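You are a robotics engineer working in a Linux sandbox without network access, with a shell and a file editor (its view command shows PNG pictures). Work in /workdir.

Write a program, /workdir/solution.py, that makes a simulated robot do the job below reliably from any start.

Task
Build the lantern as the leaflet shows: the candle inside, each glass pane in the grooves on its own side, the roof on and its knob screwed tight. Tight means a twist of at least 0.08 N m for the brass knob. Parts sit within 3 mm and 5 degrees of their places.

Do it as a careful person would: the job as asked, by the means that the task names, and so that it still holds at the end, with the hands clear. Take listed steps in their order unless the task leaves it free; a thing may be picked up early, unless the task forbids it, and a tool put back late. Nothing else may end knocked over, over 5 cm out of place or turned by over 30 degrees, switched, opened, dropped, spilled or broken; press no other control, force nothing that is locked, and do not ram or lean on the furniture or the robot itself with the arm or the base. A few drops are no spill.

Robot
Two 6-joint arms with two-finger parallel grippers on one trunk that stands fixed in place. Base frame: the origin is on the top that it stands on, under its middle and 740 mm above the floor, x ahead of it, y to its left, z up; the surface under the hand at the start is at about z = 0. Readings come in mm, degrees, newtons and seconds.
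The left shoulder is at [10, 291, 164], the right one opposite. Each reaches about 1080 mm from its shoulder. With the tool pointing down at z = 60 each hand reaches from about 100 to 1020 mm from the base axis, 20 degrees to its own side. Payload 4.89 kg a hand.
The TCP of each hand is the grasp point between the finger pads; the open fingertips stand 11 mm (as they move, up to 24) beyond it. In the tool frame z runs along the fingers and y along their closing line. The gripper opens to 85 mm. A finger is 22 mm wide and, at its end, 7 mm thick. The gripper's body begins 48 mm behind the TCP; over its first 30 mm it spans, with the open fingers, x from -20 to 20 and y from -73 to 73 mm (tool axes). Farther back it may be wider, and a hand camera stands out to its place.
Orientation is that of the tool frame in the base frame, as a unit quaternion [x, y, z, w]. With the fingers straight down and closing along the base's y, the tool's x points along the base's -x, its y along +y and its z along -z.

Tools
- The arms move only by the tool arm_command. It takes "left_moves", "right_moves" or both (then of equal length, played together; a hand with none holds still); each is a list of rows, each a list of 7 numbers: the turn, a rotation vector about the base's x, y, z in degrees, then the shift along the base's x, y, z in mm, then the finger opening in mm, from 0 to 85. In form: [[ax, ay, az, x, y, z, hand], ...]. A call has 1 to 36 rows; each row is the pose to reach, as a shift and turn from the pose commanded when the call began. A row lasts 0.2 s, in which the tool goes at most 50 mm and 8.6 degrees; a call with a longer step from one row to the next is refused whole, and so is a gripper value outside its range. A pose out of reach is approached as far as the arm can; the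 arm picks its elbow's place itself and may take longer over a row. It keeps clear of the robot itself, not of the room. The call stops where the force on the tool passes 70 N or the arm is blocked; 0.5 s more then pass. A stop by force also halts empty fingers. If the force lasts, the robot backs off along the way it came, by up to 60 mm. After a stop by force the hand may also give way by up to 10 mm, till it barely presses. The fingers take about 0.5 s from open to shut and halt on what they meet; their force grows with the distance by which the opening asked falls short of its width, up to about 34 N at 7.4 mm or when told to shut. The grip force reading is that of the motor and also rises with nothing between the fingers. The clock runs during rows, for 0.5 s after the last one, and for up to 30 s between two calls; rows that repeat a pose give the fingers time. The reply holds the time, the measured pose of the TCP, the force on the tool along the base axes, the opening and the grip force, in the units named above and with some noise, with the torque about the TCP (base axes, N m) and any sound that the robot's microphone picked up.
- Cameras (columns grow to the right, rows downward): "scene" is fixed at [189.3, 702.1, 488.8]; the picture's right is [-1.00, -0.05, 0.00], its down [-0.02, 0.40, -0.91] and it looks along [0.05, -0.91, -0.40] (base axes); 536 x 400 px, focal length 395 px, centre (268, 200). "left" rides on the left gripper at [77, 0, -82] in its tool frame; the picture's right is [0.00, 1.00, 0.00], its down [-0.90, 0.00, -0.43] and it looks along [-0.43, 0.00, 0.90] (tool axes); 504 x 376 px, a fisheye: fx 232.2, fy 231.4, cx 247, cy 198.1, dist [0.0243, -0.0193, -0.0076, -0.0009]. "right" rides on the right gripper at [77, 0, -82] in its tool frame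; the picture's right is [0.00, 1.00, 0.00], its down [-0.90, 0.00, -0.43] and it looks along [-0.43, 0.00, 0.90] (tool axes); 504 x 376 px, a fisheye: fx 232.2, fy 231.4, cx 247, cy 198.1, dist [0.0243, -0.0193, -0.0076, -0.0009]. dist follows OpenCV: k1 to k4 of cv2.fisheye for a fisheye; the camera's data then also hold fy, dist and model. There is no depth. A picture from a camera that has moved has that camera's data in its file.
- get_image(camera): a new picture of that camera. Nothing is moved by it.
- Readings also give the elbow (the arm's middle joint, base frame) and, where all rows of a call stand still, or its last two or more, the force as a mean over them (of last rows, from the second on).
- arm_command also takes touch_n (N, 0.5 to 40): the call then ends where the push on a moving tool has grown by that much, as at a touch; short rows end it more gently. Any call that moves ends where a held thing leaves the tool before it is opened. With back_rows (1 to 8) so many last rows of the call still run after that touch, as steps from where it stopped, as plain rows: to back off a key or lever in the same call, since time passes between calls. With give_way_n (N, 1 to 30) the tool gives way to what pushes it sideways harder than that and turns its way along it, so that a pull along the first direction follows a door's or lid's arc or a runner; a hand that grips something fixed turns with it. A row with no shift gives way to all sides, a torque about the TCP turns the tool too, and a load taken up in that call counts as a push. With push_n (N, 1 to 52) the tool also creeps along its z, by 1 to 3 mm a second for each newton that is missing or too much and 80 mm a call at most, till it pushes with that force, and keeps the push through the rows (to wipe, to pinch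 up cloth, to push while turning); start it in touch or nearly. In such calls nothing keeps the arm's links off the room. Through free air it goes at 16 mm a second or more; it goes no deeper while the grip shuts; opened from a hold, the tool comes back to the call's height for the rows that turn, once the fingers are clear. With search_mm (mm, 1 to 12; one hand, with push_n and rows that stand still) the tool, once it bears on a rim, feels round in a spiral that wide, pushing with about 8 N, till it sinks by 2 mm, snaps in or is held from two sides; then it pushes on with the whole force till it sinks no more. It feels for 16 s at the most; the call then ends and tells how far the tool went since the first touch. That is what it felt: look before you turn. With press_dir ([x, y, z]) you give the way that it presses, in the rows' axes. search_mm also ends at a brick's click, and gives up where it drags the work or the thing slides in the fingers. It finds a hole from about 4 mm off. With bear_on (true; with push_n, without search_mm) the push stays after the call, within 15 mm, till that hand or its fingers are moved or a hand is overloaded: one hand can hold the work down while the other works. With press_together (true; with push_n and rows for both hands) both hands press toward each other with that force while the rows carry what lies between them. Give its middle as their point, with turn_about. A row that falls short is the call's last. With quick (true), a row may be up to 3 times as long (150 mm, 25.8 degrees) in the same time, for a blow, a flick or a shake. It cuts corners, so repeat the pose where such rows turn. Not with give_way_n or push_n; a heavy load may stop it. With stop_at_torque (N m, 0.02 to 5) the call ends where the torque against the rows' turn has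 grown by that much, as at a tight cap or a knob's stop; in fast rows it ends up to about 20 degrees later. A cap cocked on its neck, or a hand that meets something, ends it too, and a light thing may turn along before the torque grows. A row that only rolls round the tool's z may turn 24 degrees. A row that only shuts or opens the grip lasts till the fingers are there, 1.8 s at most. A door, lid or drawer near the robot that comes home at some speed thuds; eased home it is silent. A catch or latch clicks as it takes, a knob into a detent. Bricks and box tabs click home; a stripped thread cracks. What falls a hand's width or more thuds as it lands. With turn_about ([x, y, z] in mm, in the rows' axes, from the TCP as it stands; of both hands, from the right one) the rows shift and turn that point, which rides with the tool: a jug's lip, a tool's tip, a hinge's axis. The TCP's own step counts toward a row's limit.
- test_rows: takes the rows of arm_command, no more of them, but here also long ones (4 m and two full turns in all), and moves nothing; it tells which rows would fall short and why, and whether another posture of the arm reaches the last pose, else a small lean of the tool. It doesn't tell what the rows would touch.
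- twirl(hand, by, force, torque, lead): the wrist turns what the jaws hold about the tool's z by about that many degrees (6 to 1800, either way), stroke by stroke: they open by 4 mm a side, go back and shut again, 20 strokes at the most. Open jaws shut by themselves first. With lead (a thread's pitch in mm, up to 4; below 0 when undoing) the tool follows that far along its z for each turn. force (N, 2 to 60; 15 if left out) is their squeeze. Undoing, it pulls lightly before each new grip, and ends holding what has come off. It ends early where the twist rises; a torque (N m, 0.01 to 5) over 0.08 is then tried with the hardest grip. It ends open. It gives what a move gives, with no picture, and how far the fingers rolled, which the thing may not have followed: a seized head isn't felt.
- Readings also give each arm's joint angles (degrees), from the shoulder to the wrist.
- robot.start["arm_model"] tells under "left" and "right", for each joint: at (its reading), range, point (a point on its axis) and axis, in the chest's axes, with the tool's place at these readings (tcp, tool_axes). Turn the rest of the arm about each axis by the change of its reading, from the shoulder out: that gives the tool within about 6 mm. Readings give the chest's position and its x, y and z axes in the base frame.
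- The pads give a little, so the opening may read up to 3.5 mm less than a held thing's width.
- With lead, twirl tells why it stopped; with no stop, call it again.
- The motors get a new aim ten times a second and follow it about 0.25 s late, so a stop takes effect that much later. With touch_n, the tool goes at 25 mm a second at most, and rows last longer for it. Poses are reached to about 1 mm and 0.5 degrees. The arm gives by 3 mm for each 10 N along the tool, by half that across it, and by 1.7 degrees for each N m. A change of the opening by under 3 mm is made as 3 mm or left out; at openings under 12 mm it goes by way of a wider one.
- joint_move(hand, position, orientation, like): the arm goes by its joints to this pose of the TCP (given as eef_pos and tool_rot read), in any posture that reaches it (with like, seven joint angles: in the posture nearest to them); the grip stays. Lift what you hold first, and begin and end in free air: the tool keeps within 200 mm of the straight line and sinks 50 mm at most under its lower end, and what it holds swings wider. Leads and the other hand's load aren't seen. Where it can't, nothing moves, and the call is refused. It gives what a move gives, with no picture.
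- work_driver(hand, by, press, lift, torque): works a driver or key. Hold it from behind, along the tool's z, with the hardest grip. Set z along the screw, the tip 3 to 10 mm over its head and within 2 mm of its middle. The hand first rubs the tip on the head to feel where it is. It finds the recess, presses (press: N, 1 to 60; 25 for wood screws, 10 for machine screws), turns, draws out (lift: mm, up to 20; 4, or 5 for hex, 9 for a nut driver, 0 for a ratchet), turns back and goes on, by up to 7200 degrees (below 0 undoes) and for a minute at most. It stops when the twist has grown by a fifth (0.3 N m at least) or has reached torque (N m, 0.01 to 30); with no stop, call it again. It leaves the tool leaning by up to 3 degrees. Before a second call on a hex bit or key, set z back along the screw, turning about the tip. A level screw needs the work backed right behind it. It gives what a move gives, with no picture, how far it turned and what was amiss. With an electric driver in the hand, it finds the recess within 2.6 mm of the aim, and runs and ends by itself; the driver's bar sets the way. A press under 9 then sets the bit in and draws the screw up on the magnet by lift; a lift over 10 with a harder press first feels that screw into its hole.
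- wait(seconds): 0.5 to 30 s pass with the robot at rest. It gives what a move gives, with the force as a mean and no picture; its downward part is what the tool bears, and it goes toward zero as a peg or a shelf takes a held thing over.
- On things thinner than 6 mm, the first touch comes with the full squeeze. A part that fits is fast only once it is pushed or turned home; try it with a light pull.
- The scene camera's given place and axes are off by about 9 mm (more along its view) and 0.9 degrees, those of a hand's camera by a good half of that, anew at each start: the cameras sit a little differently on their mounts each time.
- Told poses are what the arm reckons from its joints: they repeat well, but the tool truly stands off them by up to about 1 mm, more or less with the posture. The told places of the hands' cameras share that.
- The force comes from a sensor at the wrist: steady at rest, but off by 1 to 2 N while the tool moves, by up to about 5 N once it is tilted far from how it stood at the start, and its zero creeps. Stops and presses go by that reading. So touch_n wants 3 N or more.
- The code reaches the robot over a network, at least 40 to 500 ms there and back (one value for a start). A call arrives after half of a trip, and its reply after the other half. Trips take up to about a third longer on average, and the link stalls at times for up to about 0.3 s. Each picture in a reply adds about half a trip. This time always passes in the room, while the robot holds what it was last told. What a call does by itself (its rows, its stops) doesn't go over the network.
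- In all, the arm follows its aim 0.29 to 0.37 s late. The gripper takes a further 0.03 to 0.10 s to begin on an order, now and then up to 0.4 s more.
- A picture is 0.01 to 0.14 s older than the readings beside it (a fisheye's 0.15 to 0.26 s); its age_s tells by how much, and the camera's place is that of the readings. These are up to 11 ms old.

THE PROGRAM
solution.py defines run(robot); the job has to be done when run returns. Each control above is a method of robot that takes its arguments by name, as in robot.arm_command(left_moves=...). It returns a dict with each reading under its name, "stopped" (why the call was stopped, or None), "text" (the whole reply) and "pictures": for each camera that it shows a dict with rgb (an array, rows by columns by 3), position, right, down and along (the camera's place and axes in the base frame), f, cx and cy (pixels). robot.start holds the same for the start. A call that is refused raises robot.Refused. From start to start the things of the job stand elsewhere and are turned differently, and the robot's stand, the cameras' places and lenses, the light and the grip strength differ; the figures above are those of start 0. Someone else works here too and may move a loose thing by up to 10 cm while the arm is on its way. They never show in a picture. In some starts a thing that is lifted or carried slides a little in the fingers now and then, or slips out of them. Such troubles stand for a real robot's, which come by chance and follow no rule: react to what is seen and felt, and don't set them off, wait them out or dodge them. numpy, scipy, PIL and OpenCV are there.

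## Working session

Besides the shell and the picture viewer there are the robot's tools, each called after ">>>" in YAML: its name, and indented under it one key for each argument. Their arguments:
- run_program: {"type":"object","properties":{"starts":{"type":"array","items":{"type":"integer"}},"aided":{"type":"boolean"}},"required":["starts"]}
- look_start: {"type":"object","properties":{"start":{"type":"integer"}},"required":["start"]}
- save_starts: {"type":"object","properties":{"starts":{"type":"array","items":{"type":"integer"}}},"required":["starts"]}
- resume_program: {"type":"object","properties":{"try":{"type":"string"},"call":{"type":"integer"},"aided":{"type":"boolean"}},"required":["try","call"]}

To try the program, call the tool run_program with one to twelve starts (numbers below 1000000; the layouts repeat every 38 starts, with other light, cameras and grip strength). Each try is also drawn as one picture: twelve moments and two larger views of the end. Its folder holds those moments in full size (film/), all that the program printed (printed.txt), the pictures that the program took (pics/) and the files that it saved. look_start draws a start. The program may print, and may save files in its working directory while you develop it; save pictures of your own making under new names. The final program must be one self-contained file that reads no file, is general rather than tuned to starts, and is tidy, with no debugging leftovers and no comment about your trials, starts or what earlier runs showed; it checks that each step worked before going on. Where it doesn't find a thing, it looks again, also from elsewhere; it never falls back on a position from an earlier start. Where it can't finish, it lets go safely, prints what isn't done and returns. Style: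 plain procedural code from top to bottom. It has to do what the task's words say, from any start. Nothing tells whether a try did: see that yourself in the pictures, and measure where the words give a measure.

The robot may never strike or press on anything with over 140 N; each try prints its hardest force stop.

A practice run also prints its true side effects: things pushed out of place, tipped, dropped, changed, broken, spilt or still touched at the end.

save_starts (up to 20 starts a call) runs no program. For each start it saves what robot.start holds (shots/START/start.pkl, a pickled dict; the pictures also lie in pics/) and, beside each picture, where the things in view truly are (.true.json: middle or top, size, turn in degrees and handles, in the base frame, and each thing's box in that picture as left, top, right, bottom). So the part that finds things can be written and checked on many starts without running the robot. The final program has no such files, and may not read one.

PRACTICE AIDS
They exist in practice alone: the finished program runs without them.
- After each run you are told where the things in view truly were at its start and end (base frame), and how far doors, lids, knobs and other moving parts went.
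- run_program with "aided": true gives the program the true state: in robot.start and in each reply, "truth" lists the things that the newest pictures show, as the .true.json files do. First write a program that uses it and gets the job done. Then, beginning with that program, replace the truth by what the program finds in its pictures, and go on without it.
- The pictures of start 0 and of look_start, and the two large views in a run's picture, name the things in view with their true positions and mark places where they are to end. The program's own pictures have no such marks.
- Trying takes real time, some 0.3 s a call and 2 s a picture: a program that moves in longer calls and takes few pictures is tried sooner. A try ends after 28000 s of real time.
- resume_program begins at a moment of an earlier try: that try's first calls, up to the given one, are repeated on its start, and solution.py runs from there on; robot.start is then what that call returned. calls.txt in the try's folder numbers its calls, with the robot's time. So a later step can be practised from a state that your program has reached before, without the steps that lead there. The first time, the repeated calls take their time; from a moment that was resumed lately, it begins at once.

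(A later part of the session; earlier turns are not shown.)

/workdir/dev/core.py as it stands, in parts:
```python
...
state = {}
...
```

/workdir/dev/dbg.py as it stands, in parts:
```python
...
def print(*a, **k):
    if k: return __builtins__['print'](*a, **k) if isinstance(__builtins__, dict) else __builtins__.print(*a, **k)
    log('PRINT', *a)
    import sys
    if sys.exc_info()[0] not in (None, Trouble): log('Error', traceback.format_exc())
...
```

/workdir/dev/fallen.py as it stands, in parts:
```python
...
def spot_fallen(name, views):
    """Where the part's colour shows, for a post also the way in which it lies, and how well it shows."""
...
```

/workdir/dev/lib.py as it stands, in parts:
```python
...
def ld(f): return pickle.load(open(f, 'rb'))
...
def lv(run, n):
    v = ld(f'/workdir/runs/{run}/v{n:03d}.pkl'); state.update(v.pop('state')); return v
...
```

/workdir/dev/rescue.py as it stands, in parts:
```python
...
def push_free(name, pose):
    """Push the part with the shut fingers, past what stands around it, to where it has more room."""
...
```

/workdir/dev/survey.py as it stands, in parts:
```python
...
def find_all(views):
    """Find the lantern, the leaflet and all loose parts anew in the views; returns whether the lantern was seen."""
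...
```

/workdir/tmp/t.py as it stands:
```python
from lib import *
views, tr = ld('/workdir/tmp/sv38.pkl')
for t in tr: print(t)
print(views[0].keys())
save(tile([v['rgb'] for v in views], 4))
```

```bash
cd /workdir; cat dev/plan.py; cat dev/t.py; cat dev/res.py dev/y.py; sed -n 1,104p dev/dbg.py
```

```text
# ---------------------------------------------------------------- keeping clear

# Blocks around each kind of thing: half its length, half its width, its lowest and its highest z.
BLOCKS = {"base": [(60, 60, 0, 22)], "candle": [(17, 17, 0, 33)], "knob": [(12, 12, 0, 26)],
          "roof": [(60, 60, 0, 14), (35, 35, 0, 26), (13, 13, 0, 64)], "post": [(8, 8, 0, 130)],
          "pane": [(41, 2, 0, 108)], "rack": [(32, 32, 0, 22)], "tray": [(57, 30, 0, 20)],
          "leaflet": [(210, 165, -130, 0)]}
# The camera stand between the arms: its plate, its pole and its round foot.
STAND = [(frame([0, 0, 0]), (76, 27, 60, 112)), (frame([0, 0, 100], turn([0, -15, 0])), (22, 15, 0, 800)),
         *((standing([0, 0, 0], yaw), (49, 20, 0, 60)) for yaw in (0, 45, 90, 135))]


def kind(name):
    return "pane" if name in PANES else name.split()[0]


def arm_points(hand, poses):
    """Shoulder, elbow, wrist points and sideways direction for tool poses, and how far inside its range the arm is."""
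    side, shoulder = SIDE[hand], state[hand]["shoulder"]
    along = poses[:, :3, 2]
    wrist = poses[:, :3, 3] - 242 * along
    offset = wrist - shoulder
    radius = np.hypot(offset[:, 0], offset[:, 1])
    azimuth = np.arctan2(offset[:, 1], offset[:, 0]) + side * np.arcsin(np.minimum(1, 134 / radius))
    ahead = np.stack([np.cos(azimuth), np.sin(azimuth), 0 * azimuth], 1)
    inward = side * np.cross(ahead, UP)
    link = side * np.cross(inward, along)
    bent = np.linalg.norm(link, axis=1)
    link /= bent[:, None] + 1e-9
    forearm = wrist - 100 * link - 134 * inward
    span = np.linalg.norm(forearm - shoulder, axis=1)
    rise = np.arctan2(forearm[:, 2] - shoulder[2], ((forearm - shoulder) * ahead).sum(1))
    rise += np.arccos(np.clip((span ** 2 + 425 ** 2 - 392 ** 2) / (850 * span), -1, 1))
    elbow = shoulder + 425 * (np.cos(rise)[:, None] * ahead + np.sin(rise)[:, None] * UP)
    roll = np.degrees(np.arccos(np.clip(-(poses[:, :3, 0] * link).sum(1), -1, 1)))
    slack = np.min([radius - 155, 812 - span, span - 150, 3 * (171 - roll), 200 * (bent - 0.55),
                    3 * (110 - np.degrees(np.abs(azimuth)))], 0)
    return shoulder + 0 * elbow, elbow, forearm, wrist, inward, slack


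def beads(a, b, radius, count):
    """Spheres (x, y, z, radius) strung from a to b."""
    centres = np.stack([a + (b - a) * t for t in np.linspace(0, 1, count)], -2)
    return np.concatenate([centres, np.full(centres.shape[:-1] + (1,), float(radius))], -1)


def hand_spheres(gap):
    tips = 24 - 13 * (gap / 85) ** 2
    spheres = [(0, 0, -122, 40), (0, 0, -160, 42), (0, 0, -200, 42), (80, 0, -88, 27), (52, 0, -120, 20), (0, 0, -70, 22)]
    spheres += [(-44, y, -96, 20) for y in (-18, 0, 18)]
    for side in (-1, 1):
        spheres += [(x, side * (gap / 2 + 5), tips - 6, 6) for x in (-6, 6)]
        spheres += [(x, side * (gap / 2 + 8), tips - 18, 8) for x in (-4, 4)]
        spheres += [(0, side * (gap / 2 + 12), -18, 14), (0, side * (gap / 4 + 33), -45, 19), (0, side * 45, -72, 22),
                    (0, side * 22, -85, 24)]
    return np.array(spheres, float)


def arm_spheres(hand, poses, gap, load=()):
    """Spheres around the shoulder, the rest of the arm and the hand with its load, and the arm's slack."""
    shoulder, elbow, forearm, wrist, inward, slack = arm_points(hand, poses)
    upper = np.concatenate([beads(shoulder - 120 * UP, shoulder, 68, 4),
                            beads(shoulder + 55 * inward, shoulder + 165 * inward, 62, 4),
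                            beads(shoulder + 138 * inward, elbow + 138 * inward, 54, 9)], 1)
    lower = np.concatenate([beads(elbow + 20 * inward, elbow + 150 * inward, 58, 3), beads(elbow, forearm, 46, 9),
                            beads(forearm, forearm + 134 * inward, 46, 4), beads(forearm + 134 * inward, wrist, 46, 3)], 1)
    pieces = [hand_spheres(gap)] + ([np.array(load)] if len(load) else [])
    tool = np.concatenate([np.broadcast_to(piece, (len(poses), *piece.shape[-2:])) for piece in pieces], 1)
    tool[..., :3] = np.einsum("nij,nkj->nki", poses[:, :3, :3], tool[..., :3]) + poses[:, None, :3, 3]
    return upper, lower, tool, slack


def blocks(things, without=()):
    return [(pose, size) for name, pose in things.items() if name not in without for size in BLOCKS[kind(name)]]


def from_blocks(spheres, listed):
    """Least distance of each row of spheres from the blocks."""
    least = np.full(spheres.shape[:-1], np.inf)
    for pose, (x, y, low, high) in listed:
        local = (spheres[..., :3] - pose[:3, 3]) @ pose[:3, :3] - [0, 0, (low + high) / 2]
        least = np.minimum(least, np.linalg.norm(np.maximum(np.abs(local) - [x, y, (high - low) / 2], 0), axis=-1))
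    return (least - spheres[..., 3]).min(-1)


def from_spheres(a, b):
    apart = np.linalg.norm(a[:, :, None, :3] - b[:, None, :, :3], axis=-1)
    return (apart - a[:, :, None, 3] - b[:, None, :, 3]).min((1, 2))


def clearance(hand, poses, gap, without=(), load=()):
    """How much room is left at each pose; below zero it is out of reach or touches something."""
    upper, lower, tool, slack = arm_spheres(hand, np.array(poses), gap, load)
    other = state[OTHER[hand]]
    pose, opening, margin = (other["aim"], other["gap"], 0) if other["held"] else (parked(OTHER[hand]), 85, 20)
    neighbour = np.concatenate(arm_spheres(OTHER[hand], pose[None], opening)[:3], 1)
    arm = np.concatenate([upper[:, 4:], lower], 1)
    bulk = np.concatenate([lower, tool[:, tool[0, :, 3] > 10]], 1)
    return np.min([slack, (bulk[..., 2] - bulk[..., 3]).min(1), from_blocks(arm, blocks(state["things"]) + STAND) - 4,
                   from_blocks(tool, blocks(state["things"], without) + STAND),
                   from_spheres(tool, upper) - 18, from_spheres(np.concatenate([arm, tool], 1), neighbour) - margin], 0)


def corners_of(listed):
    """The corners of blocks and the middles of their upper and lower edges."""
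    return np.concatenate([apply(pose, lattice([-x, 0, x], [-y, 0, y], [low, high])) for pose, (x, y, low, high) in listed])


def load_spheres(name, grip):
    corners = corners_of(blocks({name: np.linalg.inv(grip)}))
    return np.c_[corners, np.full(len(corners), 5.0)]


def hang_of(pose, load):
    """How far the fingers or their load reach below the tool."""
    return max([26.0] + [-(pose[:3, :3] @ sphere[:3])[2] for sphere in load])


def travel_height(hang):
    """Height of the tool at which what hangs below it passes over all the parts."""
    return corners_of(blocks(state["things"], ["leaflet"]) + STAND[:1])[:, 2].max() + 28 + hang


def load_of(hand):
    held = state[hand]["held"]
    return load_spheres(held["name"], held["grip"]) if held else ()


def swing(start, goal, vias, extra):
    """Poses along straight legs, the tool turning about the vertical the short way plus extra degrees."""
    angle = wrap(heading(goal[:3, 1]) - heading(start[:3, 1])) + extra
    rest = turn_of(spin(-angle) @ goal[:3, :3] @ start[:3, :3].T)
    corners = np.array([start[:3, 3], *vias, goal[:3, 3]])
    marks = np.r_[0, np.cumsum(np.linalg.norm(np.diff(corners, axis=0), axis=1) + 1e-6)]
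    count = 1 + int(max(marks[-1] / 38, (abs(angle) + np.linalg.norm(rest)) / 7.5))
    return [frame([np.interp(t * marks[-1], marks, corners[:, k]) for k in range(3)],
                  spin(angle * t) @ turn(rest * t) @ start[:3, :3]) for t in np.linspace(0, 1, count + 1)]


def travel(hand, goal, gap=None):
    """Go up, over everything and down to the goal by the route that leaves most room, or else by the parking place."""
    arm = state[hand]
    if gap_between(goal, parked(hand))[0] > 10:
        make_way_for(hand)
    if np.linalg.norm((goal - arm["aim"])[:2, 3]) < 6 and gap_between(goal, arm["aim"])[1] < 5:
        return go(hand, goal, gap=gap)
    load = load_of(hand)
    level = travel_height(max(hang_of(arm["aim"], load), hang_of(goal, load)))
    detours = [(320, 0), (280, 120), (330, -150), (430, 150)] * vec(1, SIDE[hand])
    sidesteps = [(end[0, 3], end[1, 3] + 110 * np.sign(end[1, 3])) for end in (arm["aim"], goal) if end[0, 3] < 60]
    routes = []
    for height in (level, level + 70, level + 150):
        for vias in ([], *([via] for via in (*detours, *sidesteps))):
            for extra in (0, 360, -360):
                path = swing(raised(arm["aim"], height), raised(goal, height), [at_height(v, height) for v in vias], extra)
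                room = clearance(hand, path, max(arm["gap"], gap or 0), load=load)
                cost = 0.05 * len(path) + 0.01 * (height - level) + 0.1 * np.maximum(-room, 0).sum()
                routes.append((min(room.min(), 15) - cost, room, path))
        if max(route[1].min() for route in routes) > 8:
            break
    _, room, path = max(routes, key=lambda route: route[0])
    if room.min() < min(-6, max(-16, min(room[0], room[-1]) - 2)):
        if any(gap_between(end, parked(hand))[0] < 10 for end in (arm["aim"], goal)):
            raise Trouble(f"no free way for the {hand} arm")
        travel(hand, parked(hand))
        return travel(hand, goal, gap)
    go(hand, path[0], rest=0)
    go(hand, *path[1:], goal, gap=gap)


def parked(hand):
    return pointing_down([190, 170 * SIDE[hand], 640], 0)


def make_way_for(hand):
    other = OTHER[hand]
    if not state[other]["held"] and gap_between(state[other]["aim"], parked(other))[0] > 10:
        travel(other, parked(other))
from lib import *
load_all(globals())
import re
def cleanview(run,n,hand,gap):
    pic=json.load(open(f'/workdir/runs/{run}/pics/{n}_{hand}.json'))
    pic={k:(np.array(v) if isinstance(v,list) else v) for k,v in pic.items()}
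    pic['rgb']=np.array(Image.open(f'/workdir/runs/{run}/pics/{n}_{hand}.png').convert('RGB'))
    ax=axes_of(pic)@state[hand]['mount']; tool=frame(pic['position']-ax@CAMERA_AT,ax)
    return {**corrected(pic,state[hand]['fix']),'tool':tool,'gap':gap,'load':{}}
def restore(robot, run, n):
    s = pickle.load(open(f'/workdir/runs/{run}/v{n:03d}.pkl', 'rb'))['state'] if n < 1000 else pickle.load(open(f'/workdir/runs/{run}/state{n-1000}.pkl', 'rb'))
    state.update({'handled': set(s['doubtful']), **s}); state['robot'] = Counted(robot); order('wait', seconds=0.5); DBG['n'] = 200
def tr(h, tag, *names):
    r = state['robot'].get_image(camera=h)
    log(tag, brief(h), [(t['name'], t['centre'], t['yaw'], t['tilt']) for t in r['truth'] if any(n in t['name'] for n in names)])
def run(robot):
    try:
        restore(robot,'069_start316',1560)
        for h in HANDS: state[h].update(aim=tool_pose(h), gap=float(reading(h,'finger_gap')), held=None)
        state['hand']='right'; state['things'].pop('knob')
        take_stock('knob',0)
        build(); withdraw(); log('END ok', state['tight'])
    except Exception: log('END crash',traceback.format_exc())

# ---- dev instrumentation (not part of the final program)
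import pickle, time, traceback, copy
np.set_printoptions(suppress=True, linewidth=250, precision=2)
LOG = open('log.txt', 'a'); DBG = {'n': 0, 'calls': 0, 'truth': {}, 'quiet': 0}
def log(*a):
    print(f"[{DBG['calls']}]", *a, file=LOG); LOG.flush()
def ps(p):
    return f"{np.round(p[:3,3],2)} y{yaw_of(p):.2f} l{np.round(np.degrees(p[:2,2]),2)}"
def brief(h):
    r = state['reply']
    return f"{h[0]} t{r['time_s']} p{r[h+'_eef_pos']} F{r[h+'_wrist_force']} T{r[h+'_ft_torque']} gap {r[h+'_finger_gap']}"
def snapshot():
    return copy.deepcopy({k: v for k, v in state.items() if k not in ('robot', 'reply', 'last_fit', 'views')})
def hook(name, before=None, after=None):
    inner = globals()[name]
    def outer(*a, **k):
        if before: before(*a, **k)
        r = inner(*a, **k)
        if after: after(r, *a, **k)
        return r
    globals()[name] = outer
class Counted:
    def __init__(self, robot): self.robot = robot; self.Refused = robot.Refused; self.start = robot.start
    def __getattr__(self, k):
        def call(**a):
            DBG['calls'] += 1
            r = getattr(self.robot, k)(**a)
            if k == 'get_image': DBG['truth'] = r.get('truth')
            if r.get('stopped') and 'touch_n' not in a or r.get('stopped') and 'as was asked' not in r['stopped']: log('STOP', k, r['stopped'][:110])
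            extra = {x: y for x, y in r.items() if not x.startswith(('left', 'right', 'chest', 'time', 'truth', 'pictures', 'text', 'stopped', 'taken'))}
            if extra: log('EXTRA', k, extra)
            return r
        return call
def after_look(v, hand):
    DBG['n'] += 1; v['id'] = DBG['n']; v['hand'] = hand; v['truth'] = DBG['truth']
    pickle.dump({**v, 'state': snapshot()}, open(f"v{DBG['n']:03d}.pkl", 'wb'))
hook('look', after=after_look)
TN = {'base': 'lantern base', 'candle': 'battery candle', 'knob': 'brass knob', 'roof': 'copper roof', 'post': 'grooved post', 'pane': 'glass pane'}
def versus(name, pose, views):
    T = [t for v in views for t in (v.get('truth') or []) if t['name'] == TN.get(kind(name))]
    if not T: return ''
    c = apply(pose, UP * {'base': 15, 'candle': 17, 'knob': 13, 'roof': 32, 'post': 65, 'pane': 54}[kind(name)])
    t = min(T[::-1], key=lambda t: np.linalg.norm(c - t['centre']))
    return f"| err {np.round(c - t['centre'], 1)} yaw {wrap(yaw_of(pose) - t['yaw'], 90) if name not in ('candle', 'knob') else 0:.1f} tilt {t['tilt']}"
def after_fit(r, views, name, pose, spread, *a, **k):
    if not DBG['quiet']:
        d = np.linalg.inv(pose) @ r[0]
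        log(f"  fit {name} v{[v.get('id') for v in views]} s{spread[0]} q{r[1]} d{np.round(d[:3,3],2)} r{np.round(turn_of(d[:3,:3]),2)} {ps(r[0])}", versus(name, r[0], views))
hook('fit_edges', after=after_fit)
def quiet(*a, **k): DBG['quiet'] += 1
def after_refine(r, name, pose, views):
    DBG['quiet'] -= 1; log(f"  found {name} score {DBG['score']:.2f} moved {gap_between(pose, r[0])[0]:.1f} q{r[1].mean():.2f} {ps(r[0])}", versus(name, r[0], views))
hook('refine', quiet, after_refine)
hook('best_match', after=lambda r, *a, **k: DBG.update(score=r[1]))
hook('calibrate', after=lambda r, v: log('cal', *r))
hook('find_all', before=lambda views: log('FIND', [v.get('id') for v in views]), after=lambda r, v: log('missing', [n for n in (*PARTS, 'leaflet') if n not in state['things']]))
def before_take(name):
    log('TAKE', name, f"cpu {time.process_time():.0f}"); pickle.dump(snapshot(), open(f"state{DBG['calls']}.pkl", 'wb'))
hook('take', before_take)
hook('put', lambda h: log('PUT', h, 'grip', ps(state[h]['held']['grip'])))
hook('weight_on', after=lambda r, h: log('  weight', round(r, 2)))
hook('shows', after=lambda r, name, pose, view: log('  shows', name, r, kind(name) == 'pane' and votes([view], apply(pose, lattice([-28, -14, 0, 14, 28], [0], [40, 70, 98]))[None], blocks(state['things'], [name]))[..., COLOURS.index(COLOUR_OF[name])].mean()))
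hook('best_grip', after=lambda r, name, places: name != 'red pane' and log('  plan', name, round(r[0], 1), r[1], f'lean {lean_of(r[2]):.0f}'))
hook('groove_evidence', after=lambda r, *a: log('  grooves', r.ravel()))
def after_sink(r, h, name, seat, poses):
    part = tool_pose(h) @ np.linalg.inv(state[h]['held']['grip']); d = (part - seat)[:3, 3] @ tool_pose(h)[:3, :3]
    log(f"  peck {name} off {np.round(d[:2],1)} -> above {r:.1f}", brief(h))
hook('sink', after=after_sink)
def after_ends(r, view, name, pose, about, spread):
    d = np.linalg.inv(about) @ r @ np.linalg.inv(pose) @ about
    log(f"  ends {name} v{view['id']} d{np.round(d[[0,2],3],1)} pitch {turn_of(d[:3,:3])[1]:.1f}", versus(name, r, [view]))
hook('fit_ends', after=after_ends)
hook('spot_fallen', after=lambda r, name, views: log('SPOT', name, np.round(r[0][:3, 3]), f'yaw {yaw_of(r[0]):.0f} score {r[1]:.2f}'))
hook('search_pose', after=lambda r, name, views, spot: log('  search', name, [v['id'] for v in views], np.round(waist_of(name, r)[:3, 3], 1), f'tilt {tilt_of(r):.1f}', versus(name, r, views)))
hook('right_way_up', before=lambda name, pose, views: name not in ('roof', 'knob') and log('  top', np.round(ends_evidence(name, pose, views) if kind(name) == 'post' else [top_evidence(name, pose, v) for v in views], 2)))
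hook('pick_up', before=lambda name, pose, views: log('PICK', name, f'tilt {tilt_of(pose):.1f}'), after=lambda r, *a: log('  picked', r, brief(state['hand'])))
hook('push_free', before=lambda name, pose: log('DRAG', name), after=lambda r, *a: log('  dragged', brief(state['hand'])))
hook('turn_over', before=lambda pose: log('TURN', f'tilt {tilt_of(pose):.1f}'), after=lambda r, *a: log('  turned', r, brief(state['hand'])))
hook('set_down', before=lambda h: log('  set down', brief(h), f"lean {lean_of(state[h]['aim']):.0f} to", ps(state[h]['held']['from'])))
def before_over(h):
    log('HAND OVER', brief(h), ps(state[h]['held']['grip'])); pickle.dump(snapshot(), open(f"state{DBG['calls']}.pkl", 'wb'))
hook('hand_over', before_over, lambda r, h: log('  handed', brief(OTHER[h])))
hook('recover', lambda name: pickle.dump({**snapshot(), 'views': state['views']}, open(f"state{DBG['calls']}.pkl", 'wb')))
def print(*a, **k):
    if k: return __builtins__['print'](*a, **k) if isinstance(__builtins__, dict) else __builtins__.print(*a, **k)
    log('PRINT', *a)
    import sys
    if sys.exc_info()[0] not in (None, Trouble): log('Error', traceback.format_exc())
def before_stock(*a):
    h = state['hand']; held = state[h]['held']
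    log('STOCK', brief(h), held and held['name'])
hook('take_stock', before_stock)
def after_overview(views, hand, *a):
    if DBG['n'] > 16:
        T = {(t['name'], tuple(t['centre'])): t for v in views for t in v['truth'] or []}
        for t in T.values():
            if 'holder' not in t['name'] and 'leaf' not in t['name'] and (t['tilt'] > 4 or t['foot_top_z'][0] < 2 and t['name'] in ('grooved post', 'glass pane')): log('  ODD', t)
hook('overview', after=after_overview)
_run = run
def run(robot):
    try: _run(Counted(robot)); log('END ok', state['reply']['time_s'], f"cpu {time.process_time():.0f}")
    except Exception: log('END crash', traceback.format_exc())
hook('sound', lambda h: log('SOUND', ps(state[h]['held']['grip'])), lambda r, h: log('  sounded', ps(state[h]['held']['grip']), brief(h)))
```

```bash
cd /workdir; cat dev/lib.py; ls -la --time-style=full-iso runs/072_start259/ | head -14; free -m; nproc
```

```text
import sys, pickle, json, glob
sys.path.insert(0, '/workdir/dev')
from core import *
from PIL import Image
np.set_printoptions(suppress=True, linewidth=200, precision=2)
def ld(f): return pickle.load(open(f, 'rb'))
def save(im, name='a'): Image.fromarray(np.clip(im, 0, 255).astype(np.uint8)).save(f'/workdir/tmp/{name}.png')
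def tile(ims, cols):
    ims = [i if i.ndim == 3 else np.dstack([i] * 3) for i in ims]
    h = max(i.shape[0] for i in ims); w = max(i.shape[1] for i in ims)
    W = np.zeros((h * ((len(ims) + cols - 1) // cols), w * cols, 3), np.uint8)
    for k, i in enumerate(ims): W[k // cols * h:k // cols * h + i.shape[0], k % cols * w:k % cols * w + i.shape[1]] = np.clip(i, 0, 255)
    return W
def zoom(view, centre, half, s=6, pts=(), colour=(0, 255, 0)):
    c = np.round(project(view, centre)).astype(int)
    M = np.array([[s, 0, (half - c[0]) * s], [0, s, (half - c[1]) * s]], float)
    im = cv2.warpAffine(view['rgb'], M, (2 * half * s, 2 * half * s), flags=cv2.INTER_CUBIC)
    for p in (project(view, pts) if len(pts) else []):
        q = M @ np.r_[p, 1]
        if abs(q).max() < 1e4: cv2.circle(im, tuple(np.round(q * 16).astype(int)), 16, colour, -1, cv2.LINE_AA, 4)
    return im
def things(s):
    seen = {}
    for f in glob.glob(f'/workdir/shots/{s}/pics/*.true.json'):
        d = json.load(open(f))
        for t in (d if isinstance(d, list) else d.get('things', d)):
            seen[(t['name'], tuple(t['centre']))] = t
    return [t for k, t in sorted(seen.items())]
def load_modules(g, *names):
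    for f in names: exec(open(f'/workdir/dev/{f}.py').read(), g)
def fitpic(k=0, half=None, s=None, size=400):
    views, seen, pose, values = state['last_fit']
    view, pts, pix, nrm = seen[k]
    m = project(view, apply(pose, pts)); c = (m.min(0) + m.max(0)) / 2
    half = half or np.ptp(m, axis=0).max() / 2 + 8; s = size / 2 / half
    M = np.array([[s, 0, (half - c[0]) * s], [0, s, (half - c[1]) * s]], float)
    im = cv2.warpAffine(view['rgb'], M, (size, size), flags=cv2.INTER_CUBIC)
    for P, col in ((pix, (255, 0, 255)), (m, (0, 255, 0))):
        for p in P: cv2.circle(im, tuple(np.round(M @ np.r_[p, 1] * 16).astype(int)), 10, col, -1, cv2.LINE_AA, 4)
    return im
def load_all(g): load_modules(g, 'plan', 'find', 'fit', 'survey', 'job', 'fallen', 'rescue', 'main')
def lv(run, n):
    v = ld(f'/workdir/runs/{run}/v{n:03d}.pkl'); state.update(v.pop('state')); return v
def ps(p): return f"{np.round(p[:3,3],2)} y{yaw_of(p):.2f} l{np.round(np.degrees(p[:2,2]),2)}"
def gam(im, g=0.65): return 255 * (np.clip(im, 0, 255) / 255.) ** g
total 94204
drwxr-xr-x   4 agent agent     4096 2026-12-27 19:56:54.704671977 +0000 .
drwxr-xr-x 325 agent agent    12288 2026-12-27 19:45:02.948641956 +0000 ..
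-rw-r--r--   1 agent agent     5514 1970-01-01 00:00:00.000000000 +0000 calls.txt
drwxr-xr-x   2 agent agent     4096 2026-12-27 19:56:54.616671973 +0000 film
-rw-r--r--   1 agent agent  1678240 1970-01-01 00:00:00.000000000 +0000 film.png
-rw-r--r--   1 agent agent    15955 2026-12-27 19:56:36.624671214 +0000 log.txt
drwxr-xr-x   2 agent agent     4096 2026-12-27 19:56:29.738682009 +0000 pics
-rw-r--r--   1 agent agent        0 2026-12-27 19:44:46.810560636 +0000 printed.txt
-rw-r--r--   1 agent agent   101654 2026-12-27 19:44:46.457702054 +0000 solution.py
-rw-r--r--   1 agent agent     5036 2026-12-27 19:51:37.377896246 +0000 state105.pkl
-rw-r--r--   1 agent agent     5201 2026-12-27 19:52:27.710246997 +0000 state144.pkl
-rw-r--r--   1 agent agent     5365 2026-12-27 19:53:17.780230570 +0000 state184.pkl
-rw-r--r--   1 agent agent 65219369 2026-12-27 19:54:48.300666645 +0000 state240.pkl
               total        used        free      shared  buff/cache   available
Mem:            3984         386        3592          13         238        3598
Swap:              0           0           0
2
```

```bash
cd /workdir/dev; cat > m1.py <<'EOF'
import resource, time, tracemalloc
exec(open('t.py').read())
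class Stop(Exception): pass
def travel(*a, **k): raise Stop
v = lv('072_start259', 51)
s = ld('/workdir/runs/072_start259/state240.pkl'); views = s['views']
print('rss after load', resource.getrusage(0).ru_maxrss // 1024)
def measure(tag, f):
    tracemalloc.start(); t = time.process_time()
    try: r = f()
    except (Stop, Trouble) as e: r = repr(e)
    print(tag, f'{time.process_time() - t:.1f}s peak {tracemalloc.get_traced_memory()[1] >> 20} MB'); tracemalloc.stop(); return r
pose = state['things']['post 3']
print(measure('push', lambda: push_free('post 3', pose)))
measure('spot', lambda: spot_fallen('post 3', views))
measure('find', lambda: find_all(views))
print('rss', resource.getrusage(0).ru_maxrss // 1024)
EOF
PYTHONPATH=.:$PYTHONPATH python m1.py
```

```text
rss after load 157
push 17.7s peak 503 MB
Stop()
spot 49.4s peak 121 MB
find 38.5s peak 103 MB
rss 673
```

```bash
cd /workdir; cat dev/find.py dev/survey.py dev/main.py
```

```text
# ---------------------------------------------------------------- finding things by their colours

def ramp(values, low, high):
    return np.clip((values - low) / (high - low), 0, 1)


def colour_maps(view):
    """How much each pixel looks like each of COLOURS, judged against the table's wood."""
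    if "colours" not in view:
        rgb = cv2.GaussianBlur(view["rgb"].astype(np.float32), (0, 0), 0.7) + 6
        tones = np.log(np.dstack([rgb.mean(2), rgb[..., 0] / rgb[..., 1], rgb[..., 2] / rgb[..., 1]]))
        woody = (tones[..., 0] > 4.2) & (np.abs(tones[..., 1] - 0.25) < 0.2) & (np.abs(tones[..., 2] + 0.5) < 0.3)
        light, red, blue = np.moveaxis(tones - np.median(tones[woody], 0), 2, 0)
        tint = red + 0.17 * light
        neutral = ramp(np.abs(tint), 0.2, 0.12)
        crimson = ramp(red + blue, 0.36, 0.48) * ramp(red, 0.25, 0.35)
        view["colours"] = np.dstack([
            crimson,
            neutral * ramp(blue, -0.17, -0.32) * ramp(light, -0.9, -0.6),
            ramp(tint, -0.16, -0.28) * ramp(blue, 0.1, 0.0),
            ramp(blue, 0.5, 0.62),
            ramp(blue, 0.18, 0.28) * ramp(blue, 0.6, 0.5) * ramp(light, -0.1, 0.15),
            ramp(light, -0.45, -0.7) * ramp(tint, 0.25, 0.15) * ramp(red, -0.1, 0.0),
            ramp(red + blue, 0.16, 0.3) * ramp(light, -0.2, -0.45) * ramp(tint, 0.2, 0.1) * ramp(red, -0.08, 0.0),
            ramp(tint, 0.12, 0.2) * (1 - crimson),
            ramp(blue - red / 2, -0.2, -0.5),
            neutral * ramp(np.abs(blue), 0.22, 0.12) * ramp(light, -0.7, -0.45)])
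    return view["colours"]


def marks_of(name):
    """Groups of points of a thing that show a colour (weight above zero) or must not show it."""
    sloping, tint = np.tan(np.radians(36)), COLOUR_OF.get(name)
    return {
        "base": [("dark", 0.7, ring(63.6, 22, 4, 45)), ("dark", -0.7, ring(45, 22, 4)), ("yellow", 0.3, ring(21.5, 27))],
        "candle": [("white", 1, ring(13, 16)), ("white", -2, ring(31, 10))],
        "knob": [("yellow", 1, np.r_[ring(7, 16), [16 * UP]]), ("yellow", -1, ring(20, 16)), ("yellow", -1, [55 * UP])],
        "roof": [("copper", 1, np.r_[ring(74, 10, 4, 45), ring(52, 10, 4), ring(30, 22)]),
                 ("copper", -1, np.r_[ring(74, 10, 4, 17), ring(74, 10, 4, -17)])],
        "post": [("dark", 1, lattice([0], [0], [40, 70, 100, 125])), ("dark", -0.5, ring(18, 125))],
        "pane": [(tint, 1, np.r_[lattice([-35, 35], [0], [30, 55, 80, 100]), lattice([-12, 12], [0], [100])]),
                 (tint, -0.5, np.r_[lattice([-50, 50], [0], [70, 100]), lattice([-35, 35], [-14, 14], [100])])],
        "leaflet": [("white", 1, [(x, (z - 133) * sloping, z) for x in (-195, -70, 70, 195) for z in (16, 70, 125)]),
                    ("wood", 1, np.r_[lattice([-180, -60, 60, 180], [-112], [0]), lattice([-228, 228], [-85], [0])]),
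                    ("white", -1, [(x, (z - 133) * sloping, z) for x in (-228, 228) for z in (16, 70)])],
    }[kind(name)]


def votes(views, points, screens):
    """Share of the views that show each colour at the points."""
    total, count = 0, 0.3
    for view in views:
        nearness = 400 / np.maximum(np.linalg.norm(points - view["pose"][:3, 3], axis=-1), 300)
        weight = (unhidden(view, points, screens + blocks(view["load"])) * nearness ** 2)[..., None]
        total, count = total + weight * sample(colour_maps(view), project(view, points)), count + weight
    return total / count


def mark_score(name, pose, views):
    """How well the thing's marks match the pictures at this pose."""
    screens = blocks(state["things"], [name])
    return sum(weight * votes(views, apply(pose, points)[None], screens)[..., COLOURS.index(colour)].mean()
               for colour, weight, points in marks_of(name))


def survey_grid(views, centre, half, pitch, screens):
    return {"views": views, "centre": centre, "half": half, "pitch": pitch, "screens": screens, "levels": {}}


def score_map(grid, marks, yaw):
    """How well the marks, turned by yaw, match the pictures with their origin at each grid point."""
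    score = 0
    for colour, weight, points in marks:
        for x, y, z in np.asarray(points) @ spin(yaw).T:
            if z not in grid["levels"]:
                level = votes(grid["views"], level_grid(grid["centre"], grid["half"], grid["pitch"], z), grid["screens"])
                grid["levels"][z] = dict(zip(COLOURS, cv2.split(level.astype(np.float32))))
            level = grid["levels"][z][colour]
            shift = np.array([[1, 0, -x / grid["pitch"]], [0, 1, -y / grid["pitch"]]])
            score = score + cv2.warpAffine(level, shift, level.shape[::-1]) * (weight / len(points))
    return score


def best_match(grid, marks, yaws, taken=()):
    """Pose and score of the marks' best match, away from the places that are taken."""
    scores = np.array([score_map(grid, marks, yaw) for yaw in yaws])
    places = level_grid(grid["centre"], grid["half"], grid["pitch"], 0)
    for place, radius in taken:
        scores[:, np.linalg.norm(places - at_height(place, 0), axis=-1) < radius] = -1
    k, row, column = np.unravel_index(np.argmax(scores), scores.shape)
    return standing(places[row, column], yaws[k]), float(scores[k, row, column])

# ---------------------------------------------------------------- surveying the table

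YAWS = {"base": range(0, 90, 4), "roof": range(0, 90, 5), "pane": range(0, 180, 5), "leaflet": range(-140, -39, 3)}
LEAST_SCORE = {"base": 0.5, "roof": 0.55, "pane": 0.25, "post": 0.5, "candle": 0.45, "knob": 0.3, "leaflet": 1.3}
HOLDER = {"post": "rack", "pane": "tray"}
FIRST_GUESSES = {"post": [(0, yaw) for yaw in (0, 18, -18, 36, -36)], "pane": [(0, 0), (4, 0), (-4, 0), (0, 6), (0, -6)]}
OVERVIEWS = [(230, 0, 330), (330, 280, 310), (460, 280, 350), (420, 40, 350)]


def spread_of(name, shift):
    """How far a standing thing may be off: in place, in lean and in yaw."""
    return shift, shift, 0, 2.0 * (kind(name) == "pane"), 0, 0 if name in ("candle", "knob") else shift


def best_fit(views, name, pose, shift, reaches=(5, 2.5, 1.5)):
    """The best of the fits that begin a little to the sides of the pose or turned from it."""
    starts = [pose @ standing([0, y, 0], yaw) for y, yaw in FIRST_GUESSES.get(kind(name), [(0, 0)])]
    return max((fit_edges(views, name, start, spread_of(name, shift), reaches) for start in starts),
               key=lambda fit: fit[1].mean())


def refine(name, pose, views):
    """Fit a roughly placed thing to the views that are nearest to it."""
    centre = apply(pose, UP * BLOCKS[kind(name)][-1][3])[None]
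    views = [view for view in views if unhidden(view, centre, screens_for(name, pose, view))[0] or name == "base"]
    views = sorted(views, key=lambda view: np.linalg.norm(view["pose"][:3, 3] - centre))[:5]
    return best_fit(views, name, pose, 10, (7, 4, 2, 1.5))


def stand_on_table_or_holder(name, pose, views):
    """Fit a thing at the heights at which it can stand: a pane in its tray, a post in its rack or on the table."""
    heights = {"pane": [6], "post": [6, 0, 22]}.get(kind(name), [0])
    lead = 0.02 if name in state["doubtful"] else 0.09
    return max((refine(name, at_level(pose, z), views) for z in heights),
               key=lambda fit: fit[1].mean() + lead * in_holder(fit[0]))


def record(name, pose):
    things = state["things"]
    things.update(lantern_at(pose) if name == "base" else {name: pose})
    if kind(name) in HOLDER and name not in state["doubtful"] and in_holder(pose):
        things[f"{HOLDER[kind(name)]} of {name}"] = standing(at_height(pose[:3, 3], 0), yaw_of(pose))


def lantern_marks():
    if "roof" in state["built"]:
        return [(colour, weight, apply(state["built"]["roof"], points)) for colour, weight, points in marks_of("roof")]
    marks = marks_of("base")
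    for name, place in state["built"].items():
        if kind(name) == "post":
            marks += [(colour, weight, apply(place, points)) for colour, weight, points in marks_of(name)]
    total = sum(max(0, weight) for _, weight, _ in marks)
    return [(colour, weight / total, points) for colour, weight, points in marks]


def robot_places():
    """Middle and radius of the robot's own feet."""
    return [(np.zeros(3), 65)] + [(state[hand]["shoulder"], 85) for hand in HANDS]


def find_all(views):
    """Find the lantern, the leaflet and all loose parts anew in the views; returns whether the lantern was seen."""
    things, middle = state["things"], vec(340, -20, 0)
    earlier, state["views"] = things.get("base"), views
    held = [state[hand]["held"]["name"] for hand in HANDS if state[hand]["held"]]
    loose = [name for name in ("roof", *PANES, *POSTS[::-1], "candle", "knob")
             if name not in state["built"] and name not in held]
    for name in ("base", "leaflet", *state["built"], *loose):
        things.pop(name, None)
    pose, score = best_match(survey_grid(views, middle, vec(440, 640), 7, []), marks_of("leaflet"), YAWS["leaflet"])
    if score > LEAST_SCORE["leaflet"]:
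        things["leaflet"] = pose @ frame(133 * UP, turn([54, 0, 0]))
    grid = survey_grid(views, middle, vec(360, 620), 4, blocks(things, [n for n in things if n != "leaflet"]))
    yaws = YAWS["base"] if earlier is None else yaw_of(earlier) + np.arange(-44, 45, 4)
    pose, score = best_match(grid, lantern_marks(), yaws)
    pose, shares = refine("base", pose, views)
    if score < LEAST_SCORE["base"] * (0.55 if state["built"] else 1) or shares.mean() < 0.35:
        if earlier is not None:
            record("base", earlier)
        return False
    record("base", pose)
    taken = robot_places() + [(things[name][:3, 3], 18) for name in state["built"]]
    for name in loose:
        astray = kind(name) == "post" and name in state["doubtful"]
        if astray or name == "candle" or name == "knob" and "candle" not in loose:
            grid = survey_grid(views, middle, vec(360, 620), 4, blocks(things) + STAND)
        misleading = [(things["base"][:3, 3], 25 if astray else 75)]
        while name not in things and len(misleading) < 4:
            pose, score = best_match(grid, marks_of(name), YAWS.get(kind(name), [0]), taken + misleading)
            if score < LEAST_SCORE[kind(name)]:
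                break
            misleading.append((pose[:3, 3], 25))
            pose, shares = stand_on_table_or_holder(name, pose, views)
            if shares.mean() > (0.45 if kind(name) == "post" else 0.3):
                record(name, pose)
                taken.append((pose[:3, 3], 28))
    return True


def overview(hand, attempt):
    """Pictures of the hand's half of the table from above; each attempt takes them from other places."""
    views, aside = [], spin(100 * attempt) @ vec(0, 70 * (attempt > 0), 0)
    for x, y, z in OVERVIEWS:
        pose = pointing_down((vec(x, y, z) + aside) * [1, SIDE[hand], 1], 0)
        if clearance(hand, [pose], state[hand]["gap"], load=load_of(hand))[0] > 0:
            travel(hand, pose)
            views.append(look(hand))
    return views


def calibrate_camera(hand):
    """Find the errors of the hand's camera; returns the pictures that were taken for that."""
    side = SIDE[hand]
    for aside in (0, -70, 50):
        views = []
        for x, y, z, yaw in ((330, 100, 330, 0), (300, 100, 200, 110), (300, 100, 200, 0),
                             (300, 100, 200, -110), (300, 0, 200, 0)):
            go(hand, pointing_down([x, (y + aside) * side, z], yaw * side))
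            views.append(look(hand))
        fix, matches = calibrate(views)
        if matches >= 70:
            state[hand]["fix"] = fix
            return [{**view, **corrected(view["picture"], fix)} for view in views]
    raise Trouble(f"the {hand} camera's pictures of the table do not agree")


def first_survey():
    """Calibrate both hand cameras and find everything on the table, looking from more places while a part is missing."""
    for hand in HANDS:
        go(hand, raised(state[hand]["aim"], 330))
    go("right", pointing_down([330, -250, 400], 0), parked("right"))
    views = calibrate_camera("left")
    go("left", pointing_down([280, 120, 380], 0), parked("left"))
    views += calibrate_camera("right")
    for attempt in range(3):
        views += overview("right", attempt) + overview("left", attempt)
        if find_all(views) and all(name in state["things"] for name in PARTS):
            break
    if "base" not in state["things"]:
        raise Trouble("the base is not to be seen")

# ---------------------------------------------------------------- the job

def begin(robot):
    state.update({"robot": robot, "reply": robot.start, "things": {}, "built": {}, "failed grips": [],
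                  "handled": set(), "doubtful": set(), "hand": "right", "tight": False})
    for hand in HANDS:
        pose = tool_pose(hand)
        state[hand] = {"aim": pose, "gap": 85.0, "fix": np.zeros(12), "held": None,
                       "mount": axes_of(robot.start["pictures"][hand]).T @ pose[:3, :3],
                       "shoulder": vec(*robot.start["arm_model"][hand]["point"][0]) + robot.start["chest position"]}


def take_stock(name, attempt):
    """After a mishap: go up and find everything anew. A part that is still held by its top is kept for two more tries."""
    order("wait", seconds=1.0)
    state["doubtful"] = state["handled"] & {name}
    for hand in HANDS:
        if state[hand]["held"] and not holds(hand):
            let_go(hand)
    for hand in HANDS:
        if state[hand]["held"]:
            state["things"].pop(name, None)
            if not state[hand]["held"]["by top"] or attempt % 3 == 2:
                set_down(hand)
    hand = state["hand"]
    views = overview(hand, attempt)
    if not state[hand]["held"]:
        views += overview(OTHER[hand], attempt)
    if not find_all(views):
        raise Trouble("the lantern is not to be seen as it was built")


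def next_part():
    return next((name for name in PARTS if name not in state["built"]), "knob")


def work_on(name):
    """Do what is next to do for the part."""
    held = state[state["hand"]]["held"]
    if held and not held["by top"]:
        hand_over(state["hand"])
    elif held:
        put(state["hand"])
    elif name in state["built"]:
        tighten(state["hand"])
    elif name in state["doubtful"] or name not in state["things"]:
        recover(name)
    else:
        take(name)


def build():
    """Put the parts in, one by one; after a mishap look round and go on from how things are then."""
    mishaps, sure = dict.fromkeys(PARTS, 0), True
    while not state["tight"] and mishaps[next_part()] < 12:
        name = next_part()
        try:
            if sure:
                work_on(name)
            else:
                take_stock(name, mishaps[name] - 1)
            sure = True
        except Exception as trouble:
            print(f"At the {name}: {trouble}.")
            mishaps[name] += 1
            sure = False


def withdraw():
    """Set down what is still held, on the spot if there is no way back, and take the hand out of the way."""
    for hand in HANDS:
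        try:
            if state[hand]["held"]:
                set_down(hand)
        except Trouble:
            move(hand, at_level(state[hand]["aim"], 20), step=5, touch_n=4)
            let_go(hand)
            go(hand, shifted(state[hand]["aim"], 60 * UP), step=15)
    travel(state["hand"], parked(state["hand"]))


def run(robot):
    begin(robot)
    try:
        first_survey()
        build()
        withdraw()
    except Exception as trouble:
        print(f"Stopped: {trouble}.")
    missing = [name for name in PARTS if name not in state["built"]]
    if missing:
        print("Not done: these parts are not in the lantern:", ", ".join(missing))
    print("The lantern is built and its knob is tight." if state["tight"] else "Not done: the knob is not screwed tight.")
```

```bash
cd /workdir; grep -h "cpu" runs/072_start259/log.txt | tail -2; grep -H "END ok" runs/0[4-7]*/log.txt | awk '{print $NF, $1}' | sort -n | tail -5; head -20 dev/core.py; grep -c "DRAG" runs/*/log.txt | grep -v ":0" | tr '\n' ' '; dmesg 2>/dev/null | tail -3; cat /sys/fs/cgroup/memory.events /sys/fs/cgroup/memory.max 2>/dev/null
```

```text
[144] TAKE post 2 cpu 62
[184] TAKE post 3 cpu 65
742 runs/044_start16/log.txt:[1232]
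766 runs/052_start166/log.txt:[639]
775 runs/056_start182/log.txt:[750]
1032 runs/044_start33/log.txt:[2131]
1106 runs/044_start7/log.txt:[1992]
"""Build the glass lantern in the leaflet's order: candle, four posts, the red, yellow, green and blue pane, roof, knob.

The hand cameras are calibrated on the table's grain and find the parts by colour and outline. Each part is
gripped from above, felt into its place and looked at there; a part that was moved or has fallen is found anew.
Lengths are in mm and angles in degrees. A pose is a 4 x 4 matrix; that of a part stands at the middle of its foot.
"""
from itertools import product

import cv2
import numpy as np
from scipy.ndimage import gaussian_filter1d
from scipy.optimize import least_squares
from scipy.spatial.transform import Rotation

HANDS = ("left", "right")
SIDE = {"left": 1, "right": -1}
OTHER = {"left": "right", "right": "left"}
DOWN = np.diag([-1.0, 1.0, -1.0])
UP = np.array([0.0, 0.0, 1.0])
CAMERA_AT = np.array([77.0, 0.0, -82.0])
runs/033_start10/log.txt:2 runs/033_start22/log.txt:6 runs/035_start22/log.txt:6 runs/037_start22/log.txt:5 runs/038_start22/log.txt:2 runs/039_start12/log.txt:6 runs/039_start3/log.txt:1 runs/040_start115/log.txt:2 runs/040_start117/log.txt:5 runs/042_start1/log.txt:1 runs/044_start16/log.txt:11 runs/044_start23/log.txt:11 runs/044_start33/log.txt:11 runs/044_start7/log.txt:18 runs/054_start166/log.txt:6 runs/062_start227/log.txt:1 runs/062_start228/log.txt:4 runs/062_start229/log.txt:11 runs/062_start230/log.txt:1 runs/062_start231/log.txt:4 runs/062_start232/log.txt:1 runs/063_start229/log.txt:12 runs/064_start229/log.txt:2 runs/068_start306/log.txt:1 runs/070_start316/log.txt:10 runs/072_start259/log.txt:1 
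```

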